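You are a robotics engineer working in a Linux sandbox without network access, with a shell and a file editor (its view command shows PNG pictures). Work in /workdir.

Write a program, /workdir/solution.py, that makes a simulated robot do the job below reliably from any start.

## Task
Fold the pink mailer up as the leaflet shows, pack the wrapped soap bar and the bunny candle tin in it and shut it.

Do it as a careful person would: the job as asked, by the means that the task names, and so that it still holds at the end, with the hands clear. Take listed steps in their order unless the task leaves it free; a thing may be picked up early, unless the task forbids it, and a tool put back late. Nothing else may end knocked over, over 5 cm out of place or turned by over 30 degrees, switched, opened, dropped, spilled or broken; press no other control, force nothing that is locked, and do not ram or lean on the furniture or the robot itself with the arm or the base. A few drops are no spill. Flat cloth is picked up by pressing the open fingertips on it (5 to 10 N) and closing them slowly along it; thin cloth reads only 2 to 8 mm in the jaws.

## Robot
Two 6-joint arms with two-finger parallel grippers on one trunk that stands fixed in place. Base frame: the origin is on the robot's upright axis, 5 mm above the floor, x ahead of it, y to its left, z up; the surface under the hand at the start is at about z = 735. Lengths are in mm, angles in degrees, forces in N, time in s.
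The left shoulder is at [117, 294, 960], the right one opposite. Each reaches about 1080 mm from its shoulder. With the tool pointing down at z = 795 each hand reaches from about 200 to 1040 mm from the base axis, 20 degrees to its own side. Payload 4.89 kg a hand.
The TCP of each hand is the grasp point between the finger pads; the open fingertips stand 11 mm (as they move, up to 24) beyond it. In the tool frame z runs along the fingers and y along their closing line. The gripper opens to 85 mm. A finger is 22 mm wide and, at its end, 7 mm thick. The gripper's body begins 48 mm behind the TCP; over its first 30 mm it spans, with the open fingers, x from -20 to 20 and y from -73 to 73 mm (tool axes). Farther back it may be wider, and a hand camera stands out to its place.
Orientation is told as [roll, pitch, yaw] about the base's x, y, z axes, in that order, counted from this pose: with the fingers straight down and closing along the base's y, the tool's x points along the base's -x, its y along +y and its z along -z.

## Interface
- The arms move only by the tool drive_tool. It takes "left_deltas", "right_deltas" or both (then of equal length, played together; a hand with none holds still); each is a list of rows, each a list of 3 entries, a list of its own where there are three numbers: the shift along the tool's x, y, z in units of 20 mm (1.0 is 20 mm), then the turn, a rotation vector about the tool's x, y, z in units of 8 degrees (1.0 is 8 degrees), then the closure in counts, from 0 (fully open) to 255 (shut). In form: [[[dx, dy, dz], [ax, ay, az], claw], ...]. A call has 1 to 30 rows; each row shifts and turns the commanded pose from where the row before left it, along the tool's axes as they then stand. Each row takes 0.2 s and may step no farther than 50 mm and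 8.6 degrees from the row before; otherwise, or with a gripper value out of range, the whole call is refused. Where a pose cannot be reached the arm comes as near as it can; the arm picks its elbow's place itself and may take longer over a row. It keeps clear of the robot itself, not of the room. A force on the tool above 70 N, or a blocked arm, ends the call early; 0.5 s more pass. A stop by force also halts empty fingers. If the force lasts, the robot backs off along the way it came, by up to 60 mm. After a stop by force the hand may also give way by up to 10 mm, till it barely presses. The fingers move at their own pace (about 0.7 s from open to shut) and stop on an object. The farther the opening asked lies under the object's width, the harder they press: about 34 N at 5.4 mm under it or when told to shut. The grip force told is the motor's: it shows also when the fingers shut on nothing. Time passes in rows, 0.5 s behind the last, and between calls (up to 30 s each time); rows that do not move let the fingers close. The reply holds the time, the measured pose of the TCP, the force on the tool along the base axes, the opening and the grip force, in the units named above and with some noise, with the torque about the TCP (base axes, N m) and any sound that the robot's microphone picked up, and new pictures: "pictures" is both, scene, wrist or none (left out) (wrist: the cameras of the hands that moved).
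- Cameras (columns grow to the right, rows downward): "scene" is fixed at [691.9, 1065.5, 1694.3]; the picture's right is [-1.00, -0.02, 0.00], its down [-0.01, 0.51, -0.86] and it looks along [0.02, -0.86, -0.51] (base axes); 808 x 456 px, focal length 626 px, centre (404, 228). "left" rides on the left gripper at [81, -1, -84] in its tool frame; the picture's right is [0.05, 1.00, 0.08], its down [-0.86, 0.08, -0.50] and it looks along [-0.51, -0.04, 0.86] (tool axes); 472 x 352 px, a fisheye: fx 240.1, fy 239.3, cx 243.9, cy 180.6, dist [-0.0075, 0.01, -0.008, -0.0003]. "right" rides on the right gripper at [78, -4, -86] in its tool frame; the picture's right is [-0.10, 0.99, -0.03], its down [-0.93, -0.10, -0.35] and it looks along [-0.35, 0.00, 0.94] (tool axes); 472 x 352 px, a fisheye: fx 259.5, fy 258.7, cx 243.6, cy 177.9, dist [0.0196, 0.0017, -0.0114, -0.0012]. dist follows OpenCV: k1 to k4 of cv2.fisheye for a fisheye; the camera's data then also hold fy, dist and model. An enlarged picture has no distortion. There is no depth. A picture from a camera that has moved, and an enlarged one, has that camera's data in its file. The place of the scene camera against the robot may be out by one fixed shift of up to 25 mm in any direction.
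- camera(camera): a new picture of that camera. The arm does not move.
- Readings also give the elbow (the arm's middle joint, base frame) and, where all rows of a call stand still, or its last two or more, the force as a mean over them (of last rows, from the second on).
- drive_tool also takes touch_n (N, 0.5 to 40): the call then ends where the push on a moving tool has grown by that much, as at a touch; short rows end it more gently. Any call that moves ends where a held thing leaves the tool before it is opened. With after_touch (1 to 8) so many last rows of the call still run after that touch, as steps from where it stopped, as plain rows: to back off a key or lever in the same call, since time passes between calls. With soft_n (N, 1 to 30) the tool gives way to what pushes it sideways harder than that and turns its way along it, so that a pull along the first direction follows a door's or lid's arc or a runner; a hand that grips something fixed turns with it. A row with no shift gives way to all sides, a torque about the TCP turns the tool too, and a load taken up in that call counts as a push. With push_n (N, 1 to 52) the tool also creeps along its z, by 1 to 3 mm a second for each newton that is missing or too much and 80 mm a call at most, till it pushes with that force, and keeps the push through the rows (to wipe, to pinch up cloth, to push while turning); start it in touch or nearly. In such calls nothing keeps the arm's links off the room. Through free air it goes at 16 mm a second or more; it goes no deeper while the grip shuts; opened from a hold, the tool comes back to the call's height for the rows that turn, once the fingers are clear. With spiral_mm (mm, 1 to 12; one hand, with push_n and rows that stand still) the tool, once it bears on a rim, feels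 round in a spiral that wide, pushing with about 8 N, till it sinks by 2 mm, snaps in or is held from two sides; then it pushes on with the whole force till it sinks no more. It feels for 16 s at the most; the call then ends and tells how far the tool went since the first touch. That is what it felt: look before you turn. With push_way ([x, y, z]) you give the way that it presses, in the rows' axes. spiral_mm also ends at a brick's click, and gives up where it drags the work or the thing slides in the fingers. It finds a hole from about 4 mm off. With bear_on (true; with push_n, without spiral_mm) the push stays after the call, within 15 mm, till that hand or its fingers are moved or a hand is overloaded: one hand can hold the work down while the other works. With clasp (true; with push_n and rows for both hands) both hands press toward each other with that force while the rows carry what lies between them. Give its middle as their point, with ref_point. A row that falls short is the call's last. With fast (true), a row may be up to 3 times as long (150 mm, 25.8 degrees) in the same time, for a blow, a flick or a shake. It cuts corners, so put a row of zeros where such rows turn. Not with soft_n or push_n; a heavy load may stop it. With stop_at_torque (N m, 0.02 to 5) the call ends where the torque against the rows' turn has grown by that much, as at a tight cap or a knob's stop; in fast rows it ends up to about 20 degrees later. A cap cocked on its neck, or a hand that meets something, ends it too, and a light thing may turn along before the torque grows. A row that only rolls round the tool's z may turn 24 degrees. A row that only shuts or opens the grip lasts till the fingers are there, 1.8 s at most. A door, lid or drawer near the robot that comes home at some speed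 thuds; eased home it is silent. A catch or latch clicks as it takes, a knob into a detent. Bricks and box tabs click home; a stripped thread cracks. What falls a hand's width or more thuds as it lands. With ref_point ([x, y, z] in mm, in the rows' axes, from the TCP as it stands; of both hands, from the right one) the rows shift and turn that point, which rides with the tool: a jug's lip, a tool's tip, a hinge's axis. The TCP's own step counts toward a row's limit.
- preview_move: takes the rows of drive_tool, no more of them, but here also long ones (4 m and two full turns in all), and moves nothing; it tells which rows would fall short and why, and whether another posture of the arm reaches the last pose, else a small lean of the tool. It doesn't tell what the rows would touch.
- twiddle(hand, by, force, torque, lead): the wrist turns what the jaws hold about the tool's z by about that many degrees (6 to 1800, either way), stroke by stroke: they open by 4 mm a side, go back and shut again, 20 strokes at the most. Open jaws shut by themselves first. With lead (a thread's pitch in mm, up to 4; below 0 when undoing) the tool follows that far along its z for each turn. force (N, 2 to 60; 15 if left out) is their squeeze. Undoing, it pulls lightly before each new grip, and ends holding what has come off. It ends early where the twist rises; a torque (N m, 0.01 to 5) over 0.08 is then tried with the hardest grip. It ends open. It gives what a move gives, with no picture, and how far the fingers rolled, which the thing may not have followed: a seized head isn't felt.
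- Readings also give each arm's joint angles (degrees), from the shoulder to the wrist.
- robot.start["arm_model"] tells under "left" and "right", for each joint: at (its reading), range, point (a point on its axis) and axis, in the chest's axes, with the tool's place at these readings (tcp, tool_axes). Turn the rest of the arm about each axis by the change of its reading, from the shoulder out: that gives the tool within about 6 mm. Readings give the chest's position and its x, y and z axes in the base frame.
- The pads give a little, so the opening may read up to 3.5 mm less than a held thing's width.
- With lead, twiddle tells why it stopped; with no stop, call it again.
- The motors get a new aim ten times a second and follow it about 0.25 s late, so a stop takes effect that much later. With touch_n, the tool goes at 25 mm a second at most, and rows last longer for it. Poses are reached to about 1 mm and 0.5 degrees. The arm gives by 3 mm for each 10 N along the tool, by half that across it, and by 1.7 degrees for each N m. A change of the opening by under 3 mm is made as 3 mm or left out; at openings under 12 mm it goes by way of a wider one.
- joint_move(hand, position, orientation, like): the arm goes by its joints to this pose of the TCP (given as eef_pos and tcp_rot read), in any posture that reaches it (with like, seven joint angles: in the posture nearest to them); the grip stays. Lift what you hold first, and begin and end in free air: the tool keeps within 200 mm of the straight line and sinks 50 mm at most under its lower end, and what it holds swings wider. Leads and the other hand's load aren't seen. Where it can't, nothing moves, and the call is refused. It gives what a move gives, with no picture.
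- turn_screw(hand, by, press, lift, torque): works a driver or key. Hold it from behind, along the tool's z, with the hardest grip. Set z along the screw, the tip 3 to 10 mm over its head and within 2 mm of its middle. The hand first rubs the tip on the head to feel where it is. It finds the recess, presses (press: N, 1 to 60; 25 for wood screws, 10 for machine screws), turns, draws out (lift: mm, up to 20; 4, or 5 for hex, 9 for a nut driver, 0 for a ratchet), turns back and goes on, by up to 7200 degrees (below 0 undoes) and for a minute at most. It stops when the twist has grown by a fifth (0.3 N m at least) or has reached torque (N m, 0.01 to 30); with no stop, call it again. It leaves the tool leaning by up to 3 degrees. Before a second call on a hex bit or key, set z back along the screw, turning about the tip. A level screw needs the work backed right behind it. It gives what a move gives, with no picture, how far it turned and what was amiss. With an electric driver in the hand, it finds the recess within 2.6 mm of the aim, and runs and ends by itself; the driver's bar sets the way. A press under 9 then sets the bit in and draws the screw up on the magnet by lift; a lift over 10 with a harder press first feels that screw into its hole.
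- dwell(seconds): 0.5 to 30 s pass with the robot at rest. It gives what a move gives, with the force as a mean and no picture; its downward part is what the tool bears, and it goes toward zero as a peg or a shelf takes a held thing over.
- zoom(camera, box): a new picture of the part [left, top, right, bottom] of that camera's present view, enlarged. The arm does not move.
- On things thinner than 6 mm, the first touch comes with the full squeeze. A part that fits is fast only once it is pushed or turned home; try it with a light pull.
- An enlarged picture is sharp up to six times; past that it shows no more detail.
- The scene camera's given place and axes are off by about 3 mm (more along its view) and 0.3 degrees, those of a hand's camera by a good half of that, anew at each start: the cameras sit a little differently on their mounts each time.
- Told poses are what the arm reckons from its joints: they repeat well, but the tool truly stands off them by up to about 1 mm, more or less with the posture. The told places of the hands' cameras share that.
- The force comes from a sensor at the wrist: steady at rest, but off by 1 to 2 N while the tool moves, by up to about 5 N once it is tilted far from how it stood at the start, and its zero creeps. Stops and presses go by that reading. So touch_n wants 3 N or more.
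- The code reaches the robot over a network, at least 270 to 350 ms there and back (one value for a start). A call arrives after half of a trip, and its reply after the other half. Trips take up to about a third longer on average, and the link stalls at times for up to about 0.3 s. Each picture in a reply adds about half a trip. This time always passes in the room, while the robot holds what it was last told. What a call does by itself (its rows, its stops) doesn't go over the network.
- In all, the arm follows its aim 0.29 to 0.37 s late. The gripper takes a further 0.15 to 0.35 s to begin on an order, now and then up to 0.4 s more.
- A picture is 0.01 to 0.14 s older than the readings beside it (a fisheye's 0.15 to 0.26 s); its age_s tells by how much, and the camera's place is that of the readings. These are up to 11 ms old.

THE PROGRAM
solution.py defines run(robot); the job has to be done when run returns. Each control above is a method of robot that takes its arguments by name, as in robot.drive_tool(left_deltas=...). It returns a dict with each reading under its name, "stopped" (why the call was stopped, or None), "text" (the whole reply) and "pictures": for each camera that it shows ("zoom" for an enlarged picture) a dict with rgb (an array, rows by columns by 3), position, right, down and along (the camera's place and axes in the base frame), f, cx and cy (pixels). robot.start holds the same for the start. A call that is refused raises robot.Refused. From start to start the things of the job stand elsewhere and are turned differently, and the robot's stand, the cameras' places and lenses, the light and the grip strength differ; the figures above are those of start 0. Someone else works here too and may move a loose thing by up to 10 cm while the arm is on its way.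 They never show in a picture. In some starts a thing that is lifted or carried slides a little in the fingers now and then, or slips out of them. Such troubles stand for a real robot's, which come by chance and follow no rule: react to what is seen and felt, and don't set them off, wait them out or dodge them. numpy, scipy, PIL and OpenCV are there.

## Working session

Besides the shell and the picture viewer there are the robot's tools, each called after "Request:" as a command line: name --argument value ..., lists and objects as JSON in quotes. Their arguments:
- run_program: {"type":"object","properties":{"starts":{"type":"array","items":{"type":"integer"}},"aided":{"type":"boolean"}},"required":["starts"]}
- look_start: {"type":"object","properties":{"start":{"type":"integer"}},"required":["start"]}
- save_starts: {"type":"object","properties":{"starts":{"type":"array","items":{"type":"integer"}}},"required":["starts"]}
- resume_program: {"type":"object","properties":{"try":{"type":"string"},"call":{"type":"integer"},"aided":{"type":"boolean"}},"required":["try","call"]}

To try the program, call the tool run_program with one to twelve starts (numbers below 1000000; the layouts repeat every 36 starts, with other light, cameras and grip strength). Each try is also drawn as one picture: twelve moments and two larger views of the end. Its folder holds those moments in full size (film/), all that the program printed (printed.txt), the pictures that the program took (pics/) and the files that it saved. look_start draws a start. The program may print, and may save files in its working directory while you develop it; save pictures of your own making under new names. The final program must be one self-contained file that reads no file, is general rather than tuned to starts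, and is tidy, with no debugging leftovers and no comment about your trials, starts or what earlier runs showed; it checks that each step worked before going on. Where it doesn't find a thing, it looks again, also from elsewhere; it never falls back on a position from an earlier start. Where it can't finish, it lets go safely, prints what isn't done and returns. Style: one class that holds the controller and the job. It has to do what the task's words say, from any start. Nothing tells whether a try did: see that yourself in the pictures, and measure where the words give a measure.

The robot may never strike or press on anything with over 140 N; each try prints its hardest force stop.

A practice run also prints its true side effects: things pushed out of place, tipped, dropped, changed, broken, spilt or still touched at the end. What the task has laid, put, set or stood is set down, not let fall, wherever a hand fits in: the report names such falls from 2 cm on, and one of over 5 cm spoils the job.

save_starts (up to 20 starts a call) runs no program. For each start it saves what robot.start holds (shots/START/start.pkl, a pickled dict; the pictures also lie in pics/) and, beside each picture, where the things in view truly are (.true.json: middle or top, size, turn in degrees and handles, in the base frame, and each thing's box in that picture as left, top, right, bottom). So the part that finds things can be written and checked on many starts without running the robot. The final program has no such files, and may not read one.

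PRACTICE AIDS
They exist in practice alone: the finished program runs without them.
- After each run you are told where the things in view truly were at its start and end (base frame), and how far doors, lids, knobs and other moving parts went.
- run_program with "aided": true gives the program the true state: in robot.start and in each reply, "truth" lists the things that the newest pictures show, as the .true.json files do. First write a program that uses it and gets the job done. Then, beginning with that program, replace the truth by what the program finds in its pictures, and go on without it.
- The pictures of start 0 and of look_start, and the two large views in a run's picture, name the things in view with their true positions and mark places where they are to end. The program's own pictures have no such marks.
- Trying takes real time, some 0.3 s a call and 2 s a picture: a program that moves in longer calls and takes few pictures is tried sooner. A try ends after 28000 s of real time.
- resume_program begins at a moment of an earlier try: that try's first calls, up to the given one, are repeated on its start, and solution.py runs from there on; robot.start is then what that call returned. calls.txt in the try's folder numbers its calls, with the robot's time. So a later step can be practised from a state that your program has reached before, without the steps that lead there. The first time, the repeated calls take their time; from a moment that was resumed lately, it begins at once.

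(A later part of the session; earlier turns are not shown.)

```bash
cd /workdir && ./L 1135 8 | head -120
```

```text
## /workdir/runs/076_start1135
== 8 roll the right side wall in #0 call 148 t417 cpu31 [557.1 -206.3 746.8 -106. ]
#151 hold:739 l e[-1 -1 12] F[-3 -5 24] o0 
#152 hold:744 l e[1 1 21] F[-2 -5 39] o0 
#153 hold:744 l e[1 3 24] F[0 0 44] o0 
 scan bk 84
 fit#154 n1 q0.89 bk:83 ft:98 | P@[1.3 -1.9 2.2] y0.8 t0 bw=83 fw=85 lbe=87 lfe=89 rbe=88 rfe=89
 scan bk 84
 fit#154 n1 q0.90 bk:83 ft:100 | P@[1.3 -1.9 2.2] y0.8 t0 bw=83 fw=85 lbe=87 lfe=89 rbe=88 rfe=89
#156 square_walls:1337 r e[0 0 1] F[-1 0 0] o0 fw=92 
#158 square_walls:1339 r e[1 0 1] F[-1 1 0] o0 bw=88 
#161 lift_flap:1186 r e[0 0 4] F[-2 -1 7] o0 
#162 lift_flap:1192 r e[5 0 3] F[16 1 6] o0 
#163 lift_flap:1194 r e[0 0 1] F[3 1 0] o0 riw=24 row=10 rwt=16 
#164 lift_flap:1197 r e[0 -1 1] F[0 0 0] o0 riw=9 row=0 rwt=3 
 ! 166 stopped in row 3 (right hand): the force on the tool changed by as muc
#167 lift_flap:1202 l e[0 3 24] F[-5 -3 46] o0 
FAIL 8 RuntimeError('the finger did not get under the flap')
 scan bk 88.7659176963618
 scan ro 6
 scan ri 0
 fit#174 n2 q0.93 bk:88 ft:152 | P@[1.2 0.4 2.2] y0.1 t0 lbe=87 lfe=89 rbe=88 rfe=89 riw=9 rwt=4 tf=34
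 scan bk 88.73154472981433
 scan ro 6
 scan ri 0
 fit#174 n2 q0.94 bk:88 ft:163 | P@[1.2 0.5 2.2] y0.1 t0 lbe=87 lfe=89 rbe=88 rfe=89 riw=9 rwt=4 tf=34
== 8 roll the right side wall in #1 call 174 t476 cpu34 [556.9 -205.7 746.8 -106.1]
#177 hold:739 l e[0 0 12] F[-3 -7 25] o0 
#178 hold:744 l e[1 2 20] F[-2 -4 40] o0 
#179 hold:744 l e[2 3 23] F[-1 -2 45] o0 
 scan bk 88.56605058603245
 fit#180 n1 q0.92 bk:89 ft:170 | P@[0.8 0.4 2.2] y0.1 t0 bw=88 fw=92 lbe=87 lfe=89 rbe=88 rfe=89 tf=34
 scan bk 88.54896112636558
 fit#180 n1 q0.92 bk:89 ft:171 | P@[0.8 0.4 2.2] y0.1 t0 bw=88 fw=92 lbe=87 lfe=89 rbe=88 rfe=89 tf=34
#187 lift_flap:1186 r e[0 -1 4] F[0 -3 10] o0 
#188 lift_flap:1192 r e[4 0 3] F[13 -1 7] o0 
#189 lift_flap:1194 r e[0 -1 0] F[3 1 0] o0 riw=25 row=10 rwt=17 
#190 lift_flap:1197 r e[0 -1 0] F[0 0 -1] o0 riw=10 row=0 rwt=4 
 ! 192 stopped in row 3 (right hand): the force on the tool changed by as muc
#193 lift_flap:1202 l e[1 4 23] F[0 1 43] o0 
FAIL 8 RuntimeError('the finger did not get under the flap')
 scan bk 90
 scan ro 6
 scan ri 3
 fit#200 n2 q0.92 bk:89 ft:174 | P@[1.4 0.4 2.2] y0.1 t0 lbe=87 lfe=89 rbe=88 rfe=89 riw=10 rwt=5 tf=34
 scan bk 90
 scan ro 6
 scan ri 3
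 fit#200 n2 q0.93 bk:89 ft:174 | P@[1.4 0.4 2.2] y0.1 t0 lbe=87 lfe=89 rbe=88 rfe=89 riw=10 rwt=5 tf=34
== 8 roll the right side wall in #2 call 200 t536 cpu38 [557. -205.6 746.8 -106.1]
#203 hold:739 l e[0 0 12] F[-4 -5 26] o0 
#204 hold:744 l e[2 2 20] F[-2 -5 40] o0 
#205 hold:744 l e[2 3 23] F[1 0 44] o0 
 scan bk 90
 fit#206 n1 q0.93 bk:89 ft:174 | P@[1.1 0.2 2.2] y0.2 t0 bw=89 fw=92 lbe=87 lfe=89 rbe=88 rfe=89 tf=34
 scan bk 90
 fit#206 n1 q0.93 bk:89 ft:174 | P@[1.1 0.2 2.2] y0.2 t0 bw=89 fw=92 lbe=87 lfe=89 rbe=88 rfe=89 tf=34
#213 lift_flap:1186 r e[0 -1 4] F[-1 -1 10] o0 
#214 lift_flap:1192 r e[3 0 3] F[10 1 9] o0 
#215 lift_flap:1194 r e[1 -1 -1] F[3 1 0] o0 riw=25 row=9 rwt=17 
#216 lift_flap:1197 r e[1 -2 0] F[1 0 0] o0 riw=11 row=0 rwt=5 
 ! 218 stopped in row 3 (right hand): the force on the tool changed by as muc
#219 lift_flap:1202 l e[1 4 23] F[-2 0 43] o0 riw=13 
FAIL 8 RuntimeError('the finger did not get under the flap')
#220 withdraw:767 r e[-1 -1 0] F[0 0 -1] o0 riw=11 
 scan bk 89.57183140654968
 scan ro 6
 scan ri 3
 fit#226 n2 q0.93 bk:90 ft:174 | P@[1.5 0.5 2.2] y0.1 t0 lbe=87 lfe=89 rbe=88 rfe=89 riw=11 rwt=5 tf=34
 scan bk 90
 scan ro 6
 scan ri 3
 fit#226 n2 q0.93 bk:90 ft:174 | P@[1.5 0.5 2.2] y0.1 t0 lbe=87 lfe=89 rbe=88 rfe=89 riw=11 rwt=5 tf=34
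== 8 roll the right side wall in #3 call 226 t595 cpu42 [557. -205.4 746.8 -106.1]
#229 hold:739 l e[0 1 12] F[-4 -6 25] o0 
#230 hold:744 l e[2 3 20] F[-3 -4 40] o0 
#231 hold:744 l e[3 4 23] F[0 -1 44] o0 
 scan bk 90
 fit#232 n1 q0.91 bk:90 ft:174 | P@[1.2 0.4 2.2] y0.1 t0 bw=89 fw=92 lbe=87 lfe=89 rbe=88 rfe=89 tf=34
 scan bk 90
 fit#232 n1 q0.91 bk:90 ft:174 | P@[1.2 0.4 2.2] y0.1 t0 bw=89 fw=92 lbe=87 lfe=89 rbe=88 rfe=89 tf=34
#239 lift_flap:1186 r e[0 -1 4] F[2 -1 8] o0 
#240 lift_flap:1192 r e[3 0 3] F[11 0 6] o0 
#241 lift_flap:1194 r e[0 -1 1] F[2 0 0] o0 riw=25 row=11 rwt=17 
#242 lift_flap:1197 r e[0 -1 1] F[1 0 -1] o0 riw=11 row=0 rwt=6 
 ! 244 stopped in row 3 (right hand): the force on the tool changed by as muc
#245 lift_flap:1202 l e[2 4 23] F[0 3 43] o0 riw=13 
FAIL 8 RuntimeError('the finger did not get under the flap')
END t641 P@[1.3 0.4 2.2] y0.1 t0 bw=89 fw=92 lbe=87 lfe=89 rbe=88 riw=13 rwt=6
```

```bash
cd /workdir && cat src/f_steps.py
```

```text
    # ------------------------------------------------------------ folding

    def survey(self):
        """Finds the mailer, the table's edges, the items and whatever else stands there."""
        views = [self.photo(g) for g in HANDS] + self.overview()
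        self.search(views, "pale", (700, -50), (330, 700), range(0, 360, 5))
        if self.fit(views, reach=(25, 12, 5), level=not self.folds) < 0.6:
            raise RuntimeError("the mailer was not found")
        self.find_table(views)
        self.find_items(ITEMS, views, self.frame)
        if len(self.items) < len(ITEMS):
            raise RuntimeError("the soap and the tin were not both found")
        self.map_things(views)

    def expect(self, name, least, most):
        if not least <= self.folds[name] <= most:
            raise RuntimeError(f"the fold {name} stands at {self.folds[name]:.0f} degrees")

    def steady(self, g, pose, force=45):
        """Holds the mailer down for hand g, which then checks that it has stayed in place."""
        before = self.frame
        self.hold(-g, placed(before, pose, -g), force)
        shift = self.look([g])
        if shift > 12:
            raise RuntimeError("the mailer has shifted")
        if shift < 4:
            self.frame = (self.frame + before) / 2

    def lift_flap(self, g, name, hinge, out, length, R, first=36, second=60):
        """Pries a flap up by its cut edge if it lies flat, then gets under it and raises it farther."""
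        hinge, out = vec(*hinge, 0), vec(*out, 0)
        edge = -np.sign(R[:, 0] @ out)

        def at(radius, angle, height):
            return tip_at(hinge + radius * (out * cos(angle) + UP * sin(angle)) + UP * height, R, edge)

        self.move(g, *(at(length + 8, 0, z) for z in (35, 16, 9, 6, 3.5, 1, -1.3, -3.5)))
        floor = self.fingertip(g, edge)[2]
        if name == "front":
            self.frame, floor = self.frame + vec(0, 0, floor, 0), 0
        rest = min(self.folds.get(name, 0), second - 10)
        if rest < 12:
            self.move(g, at(length - 5, 0, floor - 3), step=4)
            length = (self.fingertip(g, edge) - hinge) @ out
            self.move(g, *(at(length - np.interp(a, (0, 8, first), (5, 8.5, 9)), a, floor - max(0, 2 - a / 4))
                           for a in (1.5, 3, 5, 7, 9, 12, 15, *np.linspace(19, first, 5))))
            rest = 0.6 * (first - 12)
            self.move(g, at(length - 7, first - 8, floor), at(length - 3, rest + 6, floor),
                      at(length + 4, rest + 2, floor), at(length + 11, rest, floor))
        self.move(g, at(length + 8, 0, floor + 1), at(length + 3, 0, floor + 1))
        below = floor + 1 - min(length * sin(rest), 20)
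        arc = [at(length - np.interp(a, (20, 45), (5, 1)), a, below) for a in np.linspace(rest + 1, second, 9)]
        if self.move(g, *arc, touch_n=20):
            raise RuntimeError("the finger did not get under the flap")

    def fold_front_wall(self):
        if self.attempt:
            self.survey()
        _, g, x, camera, holding = self.plan_front_wall()
        R, edge = aim(camera), np.sign(camera)
        lookout = opened(tip_at((g * x, -100, 190), R), 85)
        self.travel({g: placed(self.frame, lookout, g), -g: shifted(holding, z=120)})
        self.hold(-g, holding)
        self.frame[2] += (self.measured(-g)[0] - holding[0])[2]
        if self.look([g], "front") > 25:
            raise RuntimeError("the mailer has shifted")

        def behind(angle):
            return tip_at(wall_face(g * x, -1, angle, 55), R, edge)

        self.lift_flap(g, "front", (g * x, -HALF_DEPTH), (0, -1), WALL, R)
        self.move(g, *map(behind, range(78, 159, 10)))
        self.robot.dwell(seconds=9)
        self.move(g, *map(behind, range(140, 69, -14)), tip_at((g * x, -75, 95), R, edge), lookout)
        self.folds.update({"front": 89, ("front ear", 1): -18, ("front ear", -1): -18})
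        self.look([g], "front")
        self.rise(-g, 200)
        if self.folds["front"] < 65:
            self.locate(self.overview(), "front")
        self.expect("front", 65, 135)
        self.folds["front"] = 89

    def carry(self):
        """Takes the blank by its front wall to where both hands can work on it, first clearing the items away."""
        if self.attempt:
            self.survey()
        self.spot, self.lid_hand = self.plan_spot()
        _, g, way, swept = self.plan_carry()
        before = self.frame
        floor = np.r_[swept, located(self.spot, FLOOR_NEEDED)]
        for name in self.items_on(floor):
            self.put_aside(name, self.free_places(name, floor))
        over = opened(shifted(way[0], z=150), 85)
        self.travel({g: over, -g: self.parking(-g, [over, *way])})
        if self.look([g]) > 12:
            raise RuntimeError("the mailer has shifted")
        self.frame = before
        self.drive(g, opened(shifted(way[0], z=60), 60), opened(way[0], 60), step=25)
        width = self.grip(g, 0)
        if not 1.5 < width < 6:
            raise RuntimeError("the front wall is not in the jaws")
        self.load[g] = width
        self.drive(g, *way[1:-1], shifted(way[-1], z=12), step=12)
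        self.drive(g, way[-1], step=3, touch_n=10)
        self.release(g, 48)
        self.rise(g, 150)
        self.frame = vec(*self.spot[:2], self.frame[2], self.spot[3])
        self.springy = {"front"}
        if self.inspect(("front ear", 1), ("front ear", -1)) > 25:
            raise RuntimeError("the mailer has not arrived")

    def calibrate(self):
        """Looks at the blank from several sides, to learn how the cameras sit on the hands."""
        views = []
        for g in HANDS:
            self.move(-g, shifted(HOME, z=80))
            for pose in CALIBRATION:
                self.move(g, pose, rest=1)
                views.append(self.photo(g))
        self.gather(LOOKOUT)
        if self.fit(views, calibrate=True) < 0.6:
            raise RuntimeError("the views of the mailer do not agree")

    def curl_tuck(self):
        """Bends the tuck flap up, so that a finger can get under the lid."""
        g = self.lid_hand
        self.steady(g, HOLD_BACK, 49)
        self.move(g, tip_at((100, 200, 110), aim(-45)), tip_at((0, 285, 60), aim(-90)))
        self.lift_flap(g, "tuck", (0, 214), (0, 1), 56.8, aim(-90), second=76)
        self.move(g, *(tip_at(point, aim(-90), 1) for point in ((0, 245, 36), (0, 275, 30), (0, 275, 70))), LOOKOUT)
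        self.folds["tuck"] = 36
        self.look([g], "tuck")
        self.expect("tuck", 27, 70)
        self.move(-g, shifted(HOLD_BACK, z=6), shifted(HOLD_BACK, z=90), backed(HOLD_BASE, 120))

    def fold_back_wall(self):
        g = self.lid_hand
        self.steady(g, HOLD_BASE)
        self.move(g, *(tip_at((x, 252, z), LEDGE, 1) for x, z in ((94, 70), (92, 18.5), (70, 18.5), (62, 19))))
        self.move(g, *(under_lid(a, 62) for a in (8, 12, 16, 21, 27)),
                  *map(under_lid, range(34, 98, 7)), rest=10)
        self.move(g, *map(under_lid, range(84, 43, -10)))
        self.move(-g, shifted(HOLD_BASE, z=6), backed(HOLD_BASE, 90), shifted(HOLD_SIDE, z=90))
        self.hold(-g, placed(self.frame, HOLD_SIDE, -g))
        self.move(g, *map(under_lid, range(54, 105, 10)))
        self.move(g, *map(back_push, (98, 105, 112)), step=15)
        self.move(g, *map(back_push, (120, 128)), step=15)
        self.move(g, *map(back_push, (136, 146, 154, 162)), step=15)
        self.robot.dwell(seconds=9)
        self.move(g, *map(back_push, (140, 128, 112, 98, 80)),
                  tip_at((60, 125, 190), aim(180, 20)), tip_at((200, 130, 170), aim(-90)), shifted(HOME, z=60), LOOKOUT)
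        self.rise(-g, 120)
        self.folds.update({"back": 89, ("back ear", 1): -21, ("back ear", -1): -21})
        self.springy.add("back")
        self.inspect(("back ear", 1), ("back ear", -1))
        self.expect("back", 78, 100)

    def fold_ears(self, g):
        ears = [("back ear", g), ("front ear", g)]
        self.steady(g, HOLD_SIDE)
        for side in (1, -1):
            beside = beside_ear(side)
            if side > 0:
                self.move(g, tip_at((195, 30, 190), aim(15, 20)), tip_at((185, 70, 90), aim(30, 30, 10)))
            else:
                self.move(g, tip_at((165, -20, 85), beside[1]))
            self.move(g, shifted(beside, 8, -10 * side, 35), beside, shifted(beside, -16))
            self.move(g, *(ear_push(side, a) for a in (*range(-30, 151, 15), 160)), rest=8)
            self.move(g, *(ear_push(side, a) for a in (140, 120, 100)), shifted(ear_push(side, 100), 30, 0, 20))
        self.move(g, tip_at((160, -10, 130), aim(-90, 15)))
        self.rise(-g, 120)
        self.folds.update(dict.fromkeys(ears, 88))
        self.inspect(*ears)
        for ear in ears:
            self.expect(ear, 55, 125)

    def square_walls(self, g):
        """Pushes the front and back walls just upright, so that the inner side wall fits between them."""
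        def front(a):
            return touching(wall_face(70, -1, a, 52), vec(0, sin(a), cos(a)), R)

        def back(a):
            return touching(wall_face(60, 1, a, 148), vec(0, -1, 0), R)

        R = aim(-90, 20)
        between = (vec(190, -20, 200), R, 0)
        self.move(g, between, shifted(front(65), 20, 0, 50), front(65))
        self.move(g, front(90), step=6)
        self.move(g, front(70), shifted(front(70), 20, 0, 50), between, shifted(back(70), 110, 0, 30), back(70))
        self.move(g, back(89.5), back(75), step=10)
        self.move(g, shifted(back(70), 120, 0, 20))

    def raise_side(self, g):
        """Creases a side wall, stands it up and turns its inner half over the ears."""
        self.move(g, tip_at((240, -21, 140), aim(0)))
        self.lift_flap(g, ("inner", g), (161, -21), (1, 0), WALL, aim(0), 42, 66)
        self.move(g, *(side_push(a, 68 - a / 5, 49) for a in range(20, 91, 10)), step=10, rest=8)
        self.move(g, side_push(65, 38, 49), side_push(38, 22, 49), side_push(38, 22, 21))
        self.move(g, *(side_push(a, 5 + a / 2, 21) for a in range(50, 91, 10)), step=10)
        self.move(g, *(straddle(140, 21, 19, 14, camera) for camera in range(-15, -91, -15)))
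        self.move(g, *(straddle(*row) for row in ((155, 23, 20, 15), (170, 26, 20, 16), (185, 29, 18, 18),
                                                  (200, 31, 15, 20), (215, 34, 12, 23), (230, 38, 9, 26),
                                                  (245, 44, 5, 29), (256, 49, 2, 32))), step=4, rest=1)
        self.move(g, astride(73, 14), step=3, rest=2)

    def press_side(self, g):
        """Presses on a rolled side wall till its tab clicks; squeezing the wall steers the tab to its slot."""
        strokes = [(72, 9), (50, 9)] + 3 * [(72, 9), (72, 4), (72, 9), (46, 9), (46, 4), (46, 9)]
        for height, opening in strokes:
            self.move(g, astride(height, opening), step=3, rest=5)
            if self.clicks:
                break
        else:
            raise RuntimeError("the side wall's tab did not click home")
        for height, opening in ((height, 9), (48, 9), (66, 9), (66, 15), (47, 15)):
            self.move(g, astride(height, opening), step=3, rest=2)

    def roll_side(self, g):
        """Rolls a side wall in, while the other hand presses on the floor or grips the finished wall."""
        second = ("rim", -g) in self.folds
        if not self.attempt:
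            self.clicks = 0
        if not self.clicks:
            if second:
                self.move(-g, opened(IN_FRONT, 26), backed(astride(68, 26), 90), astride(68, 26), step=25)
                self.move(-g, astride(60, 5), rest=3)
                if not 6 < self.measured(-g)[2] < 13:
                    raise RuntimeError("the finished side wall is not in the jaws")
                self.look([g])
            else:
                self.move(-g, *WAY_INSIDE)
                self.steady(g, HOLD_INSIDE)
                self.square_walls(g)
            self.raise_side(g)
            self.press_side(g)
            for hand in (g, -g)[:1 + second]:
                self.move(hand, astride(68, 15), astride(68, 26), rest=3)
                self.move(hand, backed(astride(68, 26), 90), opened(IN_FRONT, 26))
            if not second:
                self.move(-g, *WAY_INSIDE[::-1])
        self.folds.update({("outer", g): 90, ("rim", g): 92, ("inner", g): 88,
                           ("front ear", g): 90, ("back ear", g): 90, "front": 90, "back": 90})
        self.springy = {"lid"}
        self.inspect(("outer", g))
        self.expect(("outer", g), 80, 100)

    # ------------------------------------------------------------ packing and shutting

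    def approach(self, name, grips, goals):
        """Takes a hand close to an item and finds its exact place; returns that hand."""
        tried = []
        for _ in range(4):
            before = self.items[name]
            _, g, grip, way = self.plan_transfer(name, grips, goals)
            lookout = self.plan_lookout(g, before, way[0], tried)
            self.travel({g: self.aloft(lookout), -g: self.parking(-g, [lookout, *way, placed(self.frame, grip)])})
            self.drive(g, lookout, rest=1)
            view = self.photo(g)
            seen = self.find_items([name], [view], before, half=200, step=1.5, least=0.62)
            if seen and norm(self.items[name][:2] - before[:2]) < 25:
                return g
            self.drive(g, self.aloft(lookout))
            if not seen:
                if tried:
                    self.find_items([name], self.overview(), self.frame)
                tried.append(view["position"])
        raise RuntimeError(f"the {name} was not found")

    def slide_out(self, name):
        """Slides an item that the jaws cannot get round to open table, with the fingertips on its top."""
        g, pose, shift = self.plan_slide(name)
        for hand in HANDS:
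            self.rise(hand, 270)
        self.travel({g: self.aloft(pose), -g: self.parking(-g, [pose, shifted(pose, *shift)])})
        self.drive(g, shifted(pose, z=40))
        self.hold(g, pose, 18)
        self.drive(g, shifted(self.pose[g], *shift), step=6)
        self.rise(g, 270)
        self.items[name] = self.items[name] + vec(*shift, 0)

    def take(self, name, grips, goals):
        """Picks an item up and brings it over one of these frames; returns the hand and its grip."""
        room, g, grip, way = self.plan_transfer(name, grips, goals, [self.approach(name, grips, goals)])
        if room < -5:
            self.slide_out(name)
            room, g, grip, way = self.plan_transfer(name, grips, goals, [self.approach(name, grips, goals)])
        if room < -10:
            raise RuntimeError(f"there is no room to take the {name}")
        over = shifted(way[1], z=80)
        balls = posture(g, *stacked(sweep(g, self.pose[g], [over])))[2]
        if gap_to(balls, BALL_RADII, self.raised_edges()).min() < 20:
            self.drive(g, self.aloft(self.pose[g]), self.aloft(over))
        self.drive(g, over, way[2])
        if self.drive(g, way[1], step=5, touch_n=10):
            raise RuntimeError(f"the fingers did not get round the {name}")
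        squeeze = ITEMS[name][1] - 15
        width = self.grip(g, squeeze)
        if not -9 < width - ITEMS[name][1] < (7 if grips is PACKING_GRIPS else 18):
            self.grip(g, 85)
            raise RuntimeError(f"the {name} is not in the jaws")
        self.load[g] = width
        self.convey(g, name, *way[2:])
        return g, opened(grip, squeeze)

    def convey(self, g, name, *way):
        """Carries an item through base-frame poses and keeps note of where it has got to."""
        try:
            self.drive(g, *(opened(pose, self.pose[g][2]) for pose in way), step=25, rest=1)
        finally:
            p, R, _ = self.measured(g)
            self.items[name] = vec(*(p + 20 * R[:, 2])[:2], self.frame[2], unaim(R)[0])

    def put_aside(self, name, goals):
        g, _ = self.take(name, ALL_GRIPS, goals)
        self.lower(g, 40)
        self.release(g, 24)
        self.rise(g, 270)

    def put_in(self, name):
        """Sets an item down in the mailer, by way of the table beside it if it is awkward to take."""
        gates = [vec(*located(self.frame, (215 * side, -10, 0)), self.frame[3]) for side in HANDS]
        room = self.plan_transfer(name, PACKING_GRIPS, gates)[0]
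        if room < 8 and self.plan_transfer(name, ALL_GRIPS, gates)[0] > room + 5:
            self.put_aside(name, gates)
        g, grip = self.take(name, PACKING_GRIPS, gates)
        side = np.sign(self.local(self.pose[g][0])[0])
        x = 37 * (self.free_side if self.packed else -g)
        way = [shifted(grip, 215 * side, -10, 36), shifted(grip, 150 * side, -35, 90),
               over_floor(grip, x, -40, 90), over_floor(grip, x, 2, 79)]
        way = [placed(self.frame, pose) for pose in way]
        self.convey(g, name, *way)
        if self.lower(g, 79) < (52 if self.packed else 40):
            self.convey(g, name, *way[::-1])
            raise RuntimeError(f"the {name} did not go down to the mailer's floor")
        self.release(g, 9)
        way_out = backed(self.pose[g], 22), shifted(way[3], z=-12), way[2]
        self.drive(g, *(opened(pose, self.pose[g][2]) for pose in way_out), step=15)
        self.move(g, IN_FRONT)
        return g

    def is_inside(self, name, g):
        """Tells whether an item lies in the mailer; of the first one it notes the place."""
        x = self.contents(g)
        if self.packed:
            x = x[x * self.free_side > 0]
        else:
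            self.occupied = x
        return len(x) > 0.35 * ITEMS[name][0] * ITEMS[name][1]

    def pack(self, name):
        if not (self.attempt and self.is_inside(name, self.lid_hand) or self.is_inside(name, self.put_in(name))):
            raise RuntimeError(f"the {name} is not in the mailer")
        self.packed.append(name)
        del self.items[name]

    def stow_soap(self):
        """Makes sure that the soap keeps to one half of the floor, sliding it over if need be."""
        x = self.contents(self.lid_hand) if self.attempt else self.occupied
        if not len(x):
            raise RuntimeError("the soap is not in sight")
        g = self.free_side = 1 if x.mean() < 0 else -1
        near = np.percentile(x * g, 98)
        if near < -5:
            return
        R = aim(-90, 0, -26)
        self.gather(shifted(IN_FRONT, 20, 0, 70))
        self.hold(-g, placed(self.frame, HOLD_RIM, -g), 35)
        self.move(g, *(tip_at((near + 22, y, z), R) for y, z in ((-65, 170), (-35, 90), (2, 12))), step=15)
        self.move(g, tip_at((0, 2, 12), R), step=5)
        self.move(g, tip_at((15, 2, 14), R), tip_at((15, -40, 100), R), IN_FRONT)
        self.rise(-g, 200)
        if (self.contents(g) * g > -4).sum() > 160:
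            raise RuntimeError("the soap has not moved over")

    def fold_wing(self, g):
        """Breaks a wing's crease with a twist, which hardly loads the mailer, then pushes the wing round."""
        self.inspect()
        self.steady(g, HOLD_RIM, 35)
        if self.folds.get(("wing", g), 0) < 10:
            self.move(g, backed(wing_pinch(0, 36), 70), wing_pinch(0, 36), step=20)
            self.grip(g, 0)
            self.move(g, *(wing_pinch(angle, 0) for angle in range(0, 46, 5)))
            self.grip(g, 36)
            self.move(g, backed(wing_pinch(45, 36), 70))
        first = wing_push(-20)
        self.move(g, (vec(220, -20, 190), first[1], 0), shifted(first, 70, 0, 30), first)
        if self.move(g, *map(wing_push, range(0, 121, 15)), touch_n=14):
            raise RuntimeError("the fingers have caught on the wing")
        self.move(g, *map(wing_push, (135, 150, 158)), rest=15)
        self.move(g, wing_push(140), wing_push(125), shifted(wing_push(110), y=-30), (vec(200, -40, 190), aim(-60), 0))
        self.rise(-g, 130)
        self.folds["wing", g] = 93
        self.inspect(("wing", g))
        self.expect(("wing", g), 80, 125)

    def shut(self):
        """Folds the tuck flap down, steers it in behind the front wall and presses the lid home."""
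        g = self.lid_hand
        self.steady(g, HOLD_RIM, 35)
        first = tuck_drag(-8, 25, 46)
        self.move(g, shifted(first, z=40), first)
        self.move(g, *(tuck_drag(*row) for row in ((6, 36, 46), (9, 50, 45), (12, 65, 44), (15, 80, 42), (18, 95, 39),
                                                   (22, 105, 37), (30, 112, 36))), step=4)
        for row in ((80, 50, 5), (86, 32, 10), (88, 18, 15), (88, 10, 15), (88, 5, 15)):
            self.move(g, tuck_steer(*row), step=3)
            if self.force(g)[2] > 25:
                raise RuntimeError("the tuck flap did not go in")
        handover = [lid_press(66 + 3 * k, 15 * (1 - k) ** 1.5, 50 + 35 * k) for k in np.linspace(0.1, 1, 10)]
        self.move(g, *handover, rest=2)
        self.move(g, *map(lid_press, range(72, 91, 3)))
        self.move(g, shifted(lid_press(90), z=-13), step=3)
        self.robot.dwell(seconds=8)
        for hand in HANDS:
            self.rise(hand, 160)
        self.folds.update({"lid": 90, "tuck": 90})
        self.inspect("lid")
        self.expect("lid", 80, 100)

    # ------------------------------------------------------------ the job

    def steps(self):
        """What is to be done, how, and the folds to measure before trying it again (None: it looks by itself)."""
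        yield "find the things", self.survey, None
        yield "fold the front wall up", self.fold_front_wall, None
        yield "move the mailer to a free spot", self.carry, None
        yield "measure the mailer's place", self.calibrate, []
        yield "curl the tuck flap", self.curl_tuck, ["tuck"]
        yield "fold the back wall up", self.fold_back_wall, ["back", "lid", "tuck"]
        for g in HANDS:
            yield f"fold the {NAME[g]} ears in", partial(self.fold_ears, g), [("back ear", g), ("front ear", g)]
        for g in HANDS:
            yield f"roll the {NAME[g]} side wall in", partial(self.roll_side, g), [("outer", g), ("inner", g)]
        yield "pack the soap", partial(self.pack, "soap"), []
        yield "make room for the tin", self.stow_soap, []
        yield "pack the tin", partial(self.pack, "tin"), []
        for g in HANDS:
            yield f"fold the lid's {NAME[g]} wing", partial(self.fold_wing, g), [("wing", g)]
        yield "shut the lid", self.shut, ["lid", "tuck"]

    def try_step(self, text, step, folds):
        for self.attempt in range(6):
            try:
                if self.attempt and folds is not None:
                    self.inspect(*folds)
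                step()
                return True
            except RuntimeError as trouble:
                print(f"Could not {text}: {trouble}.")
            try:
                self.withdraw()
            except RuntimeError as trouble:
                print(f"Could not get clear: {trouble}.")
        return False

    def work(self):
        steps = list(self.steps())
        while steps and self.try_step(*steps[0]):
            steps.pop(0)
        print("Not done: " + ", ".join(step[0] for step in steps) + "." if steps else "The mailer is packed and shut.")


def run(robot):
    MailerJob(robot).work()
```

```bash
cd /workdir && ./L 1128 8 | head -24; ./L 253 8 | head -24; cat dev.py | head -120; cat x2.py
```

```text
## /workdir/runs/076_start1128
== 8 roll the right side wall in #0 call 145 t404 cpu26 [495.6 -4.9 748.5 -87.2]
#148 hold:739 l e[0 0 12] F[-4 -4 29] o0 
#149 hold:744 l e[2 1 19] F[-3 -3 44] o0 
 scan bk 84
 fit#150 n1 q0.93 bk:85 ft:86 | P@[-0.2 0.3 1.5] y0.1 t0 bw=84 fw=84 lbe=89 lfe=90 rbe=90 rfe=88
 scan bk 84
 fit#150 n1 q0.91 bk:85 ft:85 | P@[-0.2 -0. 1.5] y0.2 t0 bw=84 fw=84 lbe=89 lfe=90 rbe=90 rfe=88
#152 square_walls:1337 r e[1 0 -1] F[0 0 -2] o0 fw=91 
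#154 square_walls:1339 r e[1 0 0] F[0 0 -1] o0 bw=88 
#157 lift_flap:1186 r e[2 1 3] F[1 0 9] o0 
#158 lift_flap:1192 r e[5 2 3] F[11 -1 10] o0 
#159 lift_flap:1194 r e[3 1 0] F[4 1 1] o0 riw=34 rwt=13 
#160 lift_flap:1197 r e[1 1 0] F[-1 1 -1] o0 riw=14 rwt=1 
#162 lift_flap:1202 r e[1 1 0] F[3 1 0] o0 riw=52 rwt=13 
#163 raise_side:1346 r e[1 1 0] F[1 1 0] o0 rfe=90 riw=40 row=90 rwt=8 
#164 raise_side:1347 r e[1 1 0] F[0 0 -1] o0 rfe=88 riw=24 row=46 rwt=1 
#165 raise_side:1348 r e[1 1 0] F[3 0 0] o0 rfe=90 riw=36 row=90 rwt=8 
#167 raise_side:1350 r e[-1 0 1] F[-3 0 3] o20 riw=131 rwt=34 
#168 raise_side:1353 r e[0 0 0] F[-5 -1 1] o14 riw=123 rwt=54 
#169 press_side:1359 r e[-1 0 0] F[-5 -1 1] o9 riw=120 rwt=60 
 ! 170 heard: click 
#170 press_side:1359 r e[-1 1 13] F[-5 -2 33] o10 riw=86 rwt=94 
#171 press_side:1365 r e[-1 1 13] F[-4 -2 33] o10 
## /workdir/runs/076_start253
== 8 roll the right side wall in #0 call 137 t380 cpu25 [611.2 183. 740.6 -72. ]
#140 hold:739 l e[0 0 12] F[-3 -4 28] o0 
#141 hold:744 l e[1 1 20] F[-3 -4 45] o0 
 scan bk 84
 fit#142 n1 q0.97 bk:87 ft:85 | P@[0.6 -1.2 2.4] y0.3 t0 bw=87 fw=86 lbe=90 lfe=89 rbe=90 rfe=95
 scan bk 84
 fit#142 n1 q0.98 bk:87 ft:85 | P@[0.6 -1.2 2.4] y0.3 t0 bw=87 fw=86 lbe=90 lfe=89 rbe=90 rfe=95
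#144 square_walls:1337 r e[1 0 0] F[0 -1 1] o0 fw=90 
#146 square_walls:1339 r e[1 1 0] F[0 0 1] o0 bw=88 
#149 lift_flap:1186 r e[0 0 4] F[1 -3 8] o0 
#150 lift_flap:1192 r e[6 1 3] F[12 -2 6] o0 
#151 lift_flap:1194 r e[2 1 1] F[3 -1 1] o0 riw=35 rwt=15 
#152 lift_flap:1197 r e[1 0 0] F[-1 1 0] o0 riw=14 rwt=1 
#154 lift_flap:1202 r e[1 0 0] F[2 -1 0] o0 riw=49 row=5 rwt=14 
#155 raise_side:1346 r e[1 1 1] F[0 0 1] o0 riw=40 row=90 rwt=10 
#156 raise_side:1347 r e[1 0 0] F[0 0 1] o0 riw=23 row=47 rwt=1 
#157 raise_side:1348 r e[1 1 1] F[2 0 2] o0 riw=37 row=90 rwt=10 
#159 raise_side:1350 r e[0 1 3] F[-1 0 6] o20 rfe=90 riw=132 rwt=31 
#160 raise_side:1353 r e[-2 -1 3] F[-4 -4 6] o14 riw=127 rwt=46 
 ! 161 stopped in row 6 (right hand): the held thing left the tool; the comma
#162 press_side:1359 l e[1 2 20] F[-2 0 42] o0 riw=121 rwt=57 
#163 press_side:1359 r e[0 1 0] F[0 6 2] o10 
#163 press_side:1359 r e[0 1 0] F[0 6 2] o10 

# ---- dev wrapper
import pickle,traceback,os,time,zlib
np.set_printoptions(precision=1,suppress=True,linewidth=220)
def log(*a):
    with open('log.txt','a') as f: print(*a,file=f)
def short(n): return n[0]+n[-1] if isinstance(n,str) else 'lr'[n[1]>0]+''.join(w[0] for w in n[0].split())
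class Spy:
    def __init__(s,r): s.r=r; s.n=0; s.start=r.start; s.Refused=r.Refused; s.truth={}; s.take(r.start); s.t=0; s.said={}
    def take(s,x):
        s.fresh={t['name']:t for t in x.get('truth') or []}; s.truth.update(s.fresh); s.t=x.get('time',getattr(s,'t',0)); return x
    def __getattr__(s,n):
        def f(**k):
            s.n+=1; x=s.take(getattr(s.r,n)(**k))
            e=' | '.join(l for l in x['text'].split('\n') if l.startswith('heard'))
            if 'out of reach' in x['text']: log('     !!',[l for l in x['text'].split('\n') if 'out of reach' in l])
            if e or (x.get('stopped') and n!='camera'): log('     !',s.n,e,(x.get('stopped') or '')[:70])
            return x
        return f
class Dev(MailerJob):
    attempt=0
    def tr(s,all=False):
        o=[]; R=s.robot
        for n,t in sorted(R.fresh.items()):
            if 'now' in t and 'mailer' in n:
                if abs(t['now']-R.said.get(n,0))>1.5 or all and abs(t['now'])>1.5: o.append(''.join(w[0] for w in n.split()[2:])+'=%.0f'%t['now']); R.said[n]=t['now']
            elif n in('pink mailer','wrapped soap bar','bunny candle tin'):
                v=vec(*t['centre'],t['yaw'],t['tilt'])
                if np.abs(v-R.said.get(n,0)).max()>1.5 or all and n[0]=='p': o.append('%s@%s y%.1f t%d'%(n[0].upper(),s.local(v[:3]),wrap(t['yaw']-s.frame[3]),t['tilt'])); R.said[n]=v
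        return ' '.join(o)
    def play(s,ways,rest=0,**k):
        n=max(map(len,ways.values())); W={g:(ways.get(g,[s.pose[g]])+ways.get(g,[s.pose[g]])[-1:]*n)[:n] for g in HANDS}; w=''
        gap=arm_gap(*(posture(g,*stacked(W[g]))[2] for g in HANDS)).min()
        if gap<8: w+=' GAP%d'%gap
        if s.distances is not None:
            for g in ways:
                r=s.room(g,*stacked(W[g]))[0].min()
                if r<0: w+=' ROOM%d'%r
        try: return super().play(ways,rest,**k)
        finally:
            B=turn(z=s.frame[3]); fn=[f for f in traceback.extract_stack() if f.name not in('play','drive','move','travel')][-1]
            log(f'#{s.robot.n} {fn.name}:{fn.lineno}',*(f'{NAME[g][0]} e{((s.measured(g)[0]-s.pose[g][0])@B).round().astype(int)} F{(s.force(g)@B).round().astype(int)} o{s.reading[NAME[g]+"_opening"]:.0f}' for g in ways),s.tr(),w)
    def photo(s,g):
        v=super().photo(g); n=s.robot.n
        pickle.dump((dict({k:x for k,x in v.items() if k not in('colour','pale')}),s.measured(g),s.measured(-g),s.state(),s.robot.truth),open(f'view{n:03d}.pkl','wb')); return v
    def scan(s,views,n):
        super().scan(views,n); log('   scan',short(n),s.folds[n])
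    def fit(s,views,*a,**k):
        q=super().fit(views,*a,**k); free=s.springy
        if not a or len(a[0])>2: log(f'   fit#{s.robot.n} n{len(views)} q{q:.2f}',' '.join('%s:%.0f'%(short(n),s.folds[n]) for n in sorted(free,key=short)),'|',s.tr(True),*(s.mount.values() if k.get('calibrate') else ()))
        return q
    def state(s): return {k:v for k,v in s.__dict__.items() if k not in('robot','reading','distances')}
    def steps(s):
        for i,(text,f,a) in enumerate(super().steps()):
            if FIRST<=i<LAST:
                def step(i=i,f=f,text=text):
                    log(f'== {i} {text} #{s.attempt} call {s.robot.n} t{s.robot.t:.0f} cpu{time.process_time():.0f}',s.frame)
                    if not os.path.exists(f'state{i}.pkl'): pickle.dump((s.state(),s.robot.n),open(f'state{i}.pkl','wb'))
                    try: f()
                    except Exception as e:
                        log('FAIL',i,repr(e) if isinstance(e,RuntimeError) else traceback.format_exc())
                        pickle.dump((s.state(),s.robot.n),open(f'fail{s.robot.n}.pkl','wb'))
                        if s.attempt>=RETRY: raise Quit
                        raise
                yield text,step,a
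    def plan_transfer(s,*a):
        r=super().plan_transfer(*a); log('   plan',a[0],s.items[a[0]],'room%d g%d'%r[:2],unaim(r[3][1][1]),s.local(r[3][-1][0])); return r
    def plan_spot(s):
        q=super().plan_spot(); log('   spot %d'%min(s.room(g,*placed(q[0],EVERY_HAND,g))[0].min() for g in HANDS),q[0],s.on_table(q[0]),q[1]); return q
    def contents(s,g):
        c=super().contents(g); log('   contents',len(c),*((c.min(0),c.max(0)) if len(c) else ())); return c
class Quit(Exception): pass
def run(robot):
    j=Dev(Spy(robot))
    if FIRST:
        d,j.robot.n=pickle.loads(zlib.decompress(STATE)); j.__dict__.update(d)
        solid=np.arange(0,700,MAP_STEP)[:,None,None]<j.heights; solid[0,0,0]=True; j.distances=(ndimage.distance_transform_edt(~solid)-.5)*MAP_STEP
    try: j.work()
    except Quit: pass
    finally: log('END t%.0f'%j.robot.t,j.tr(True))

def inspect2(s,*m):
    a=s.attempt; s.attempt=4
    try: return MailerJob.inspect(s,*m)
    finally: s.attempt=a
def look2(s,h,*m):
    r=MailerJob.look(s,h,*m)
    if m==('front',) and s.folds['front']>60: s.folds['front']=51
    return r
Dev.inspect=inspect2; Dev.look=look2
```

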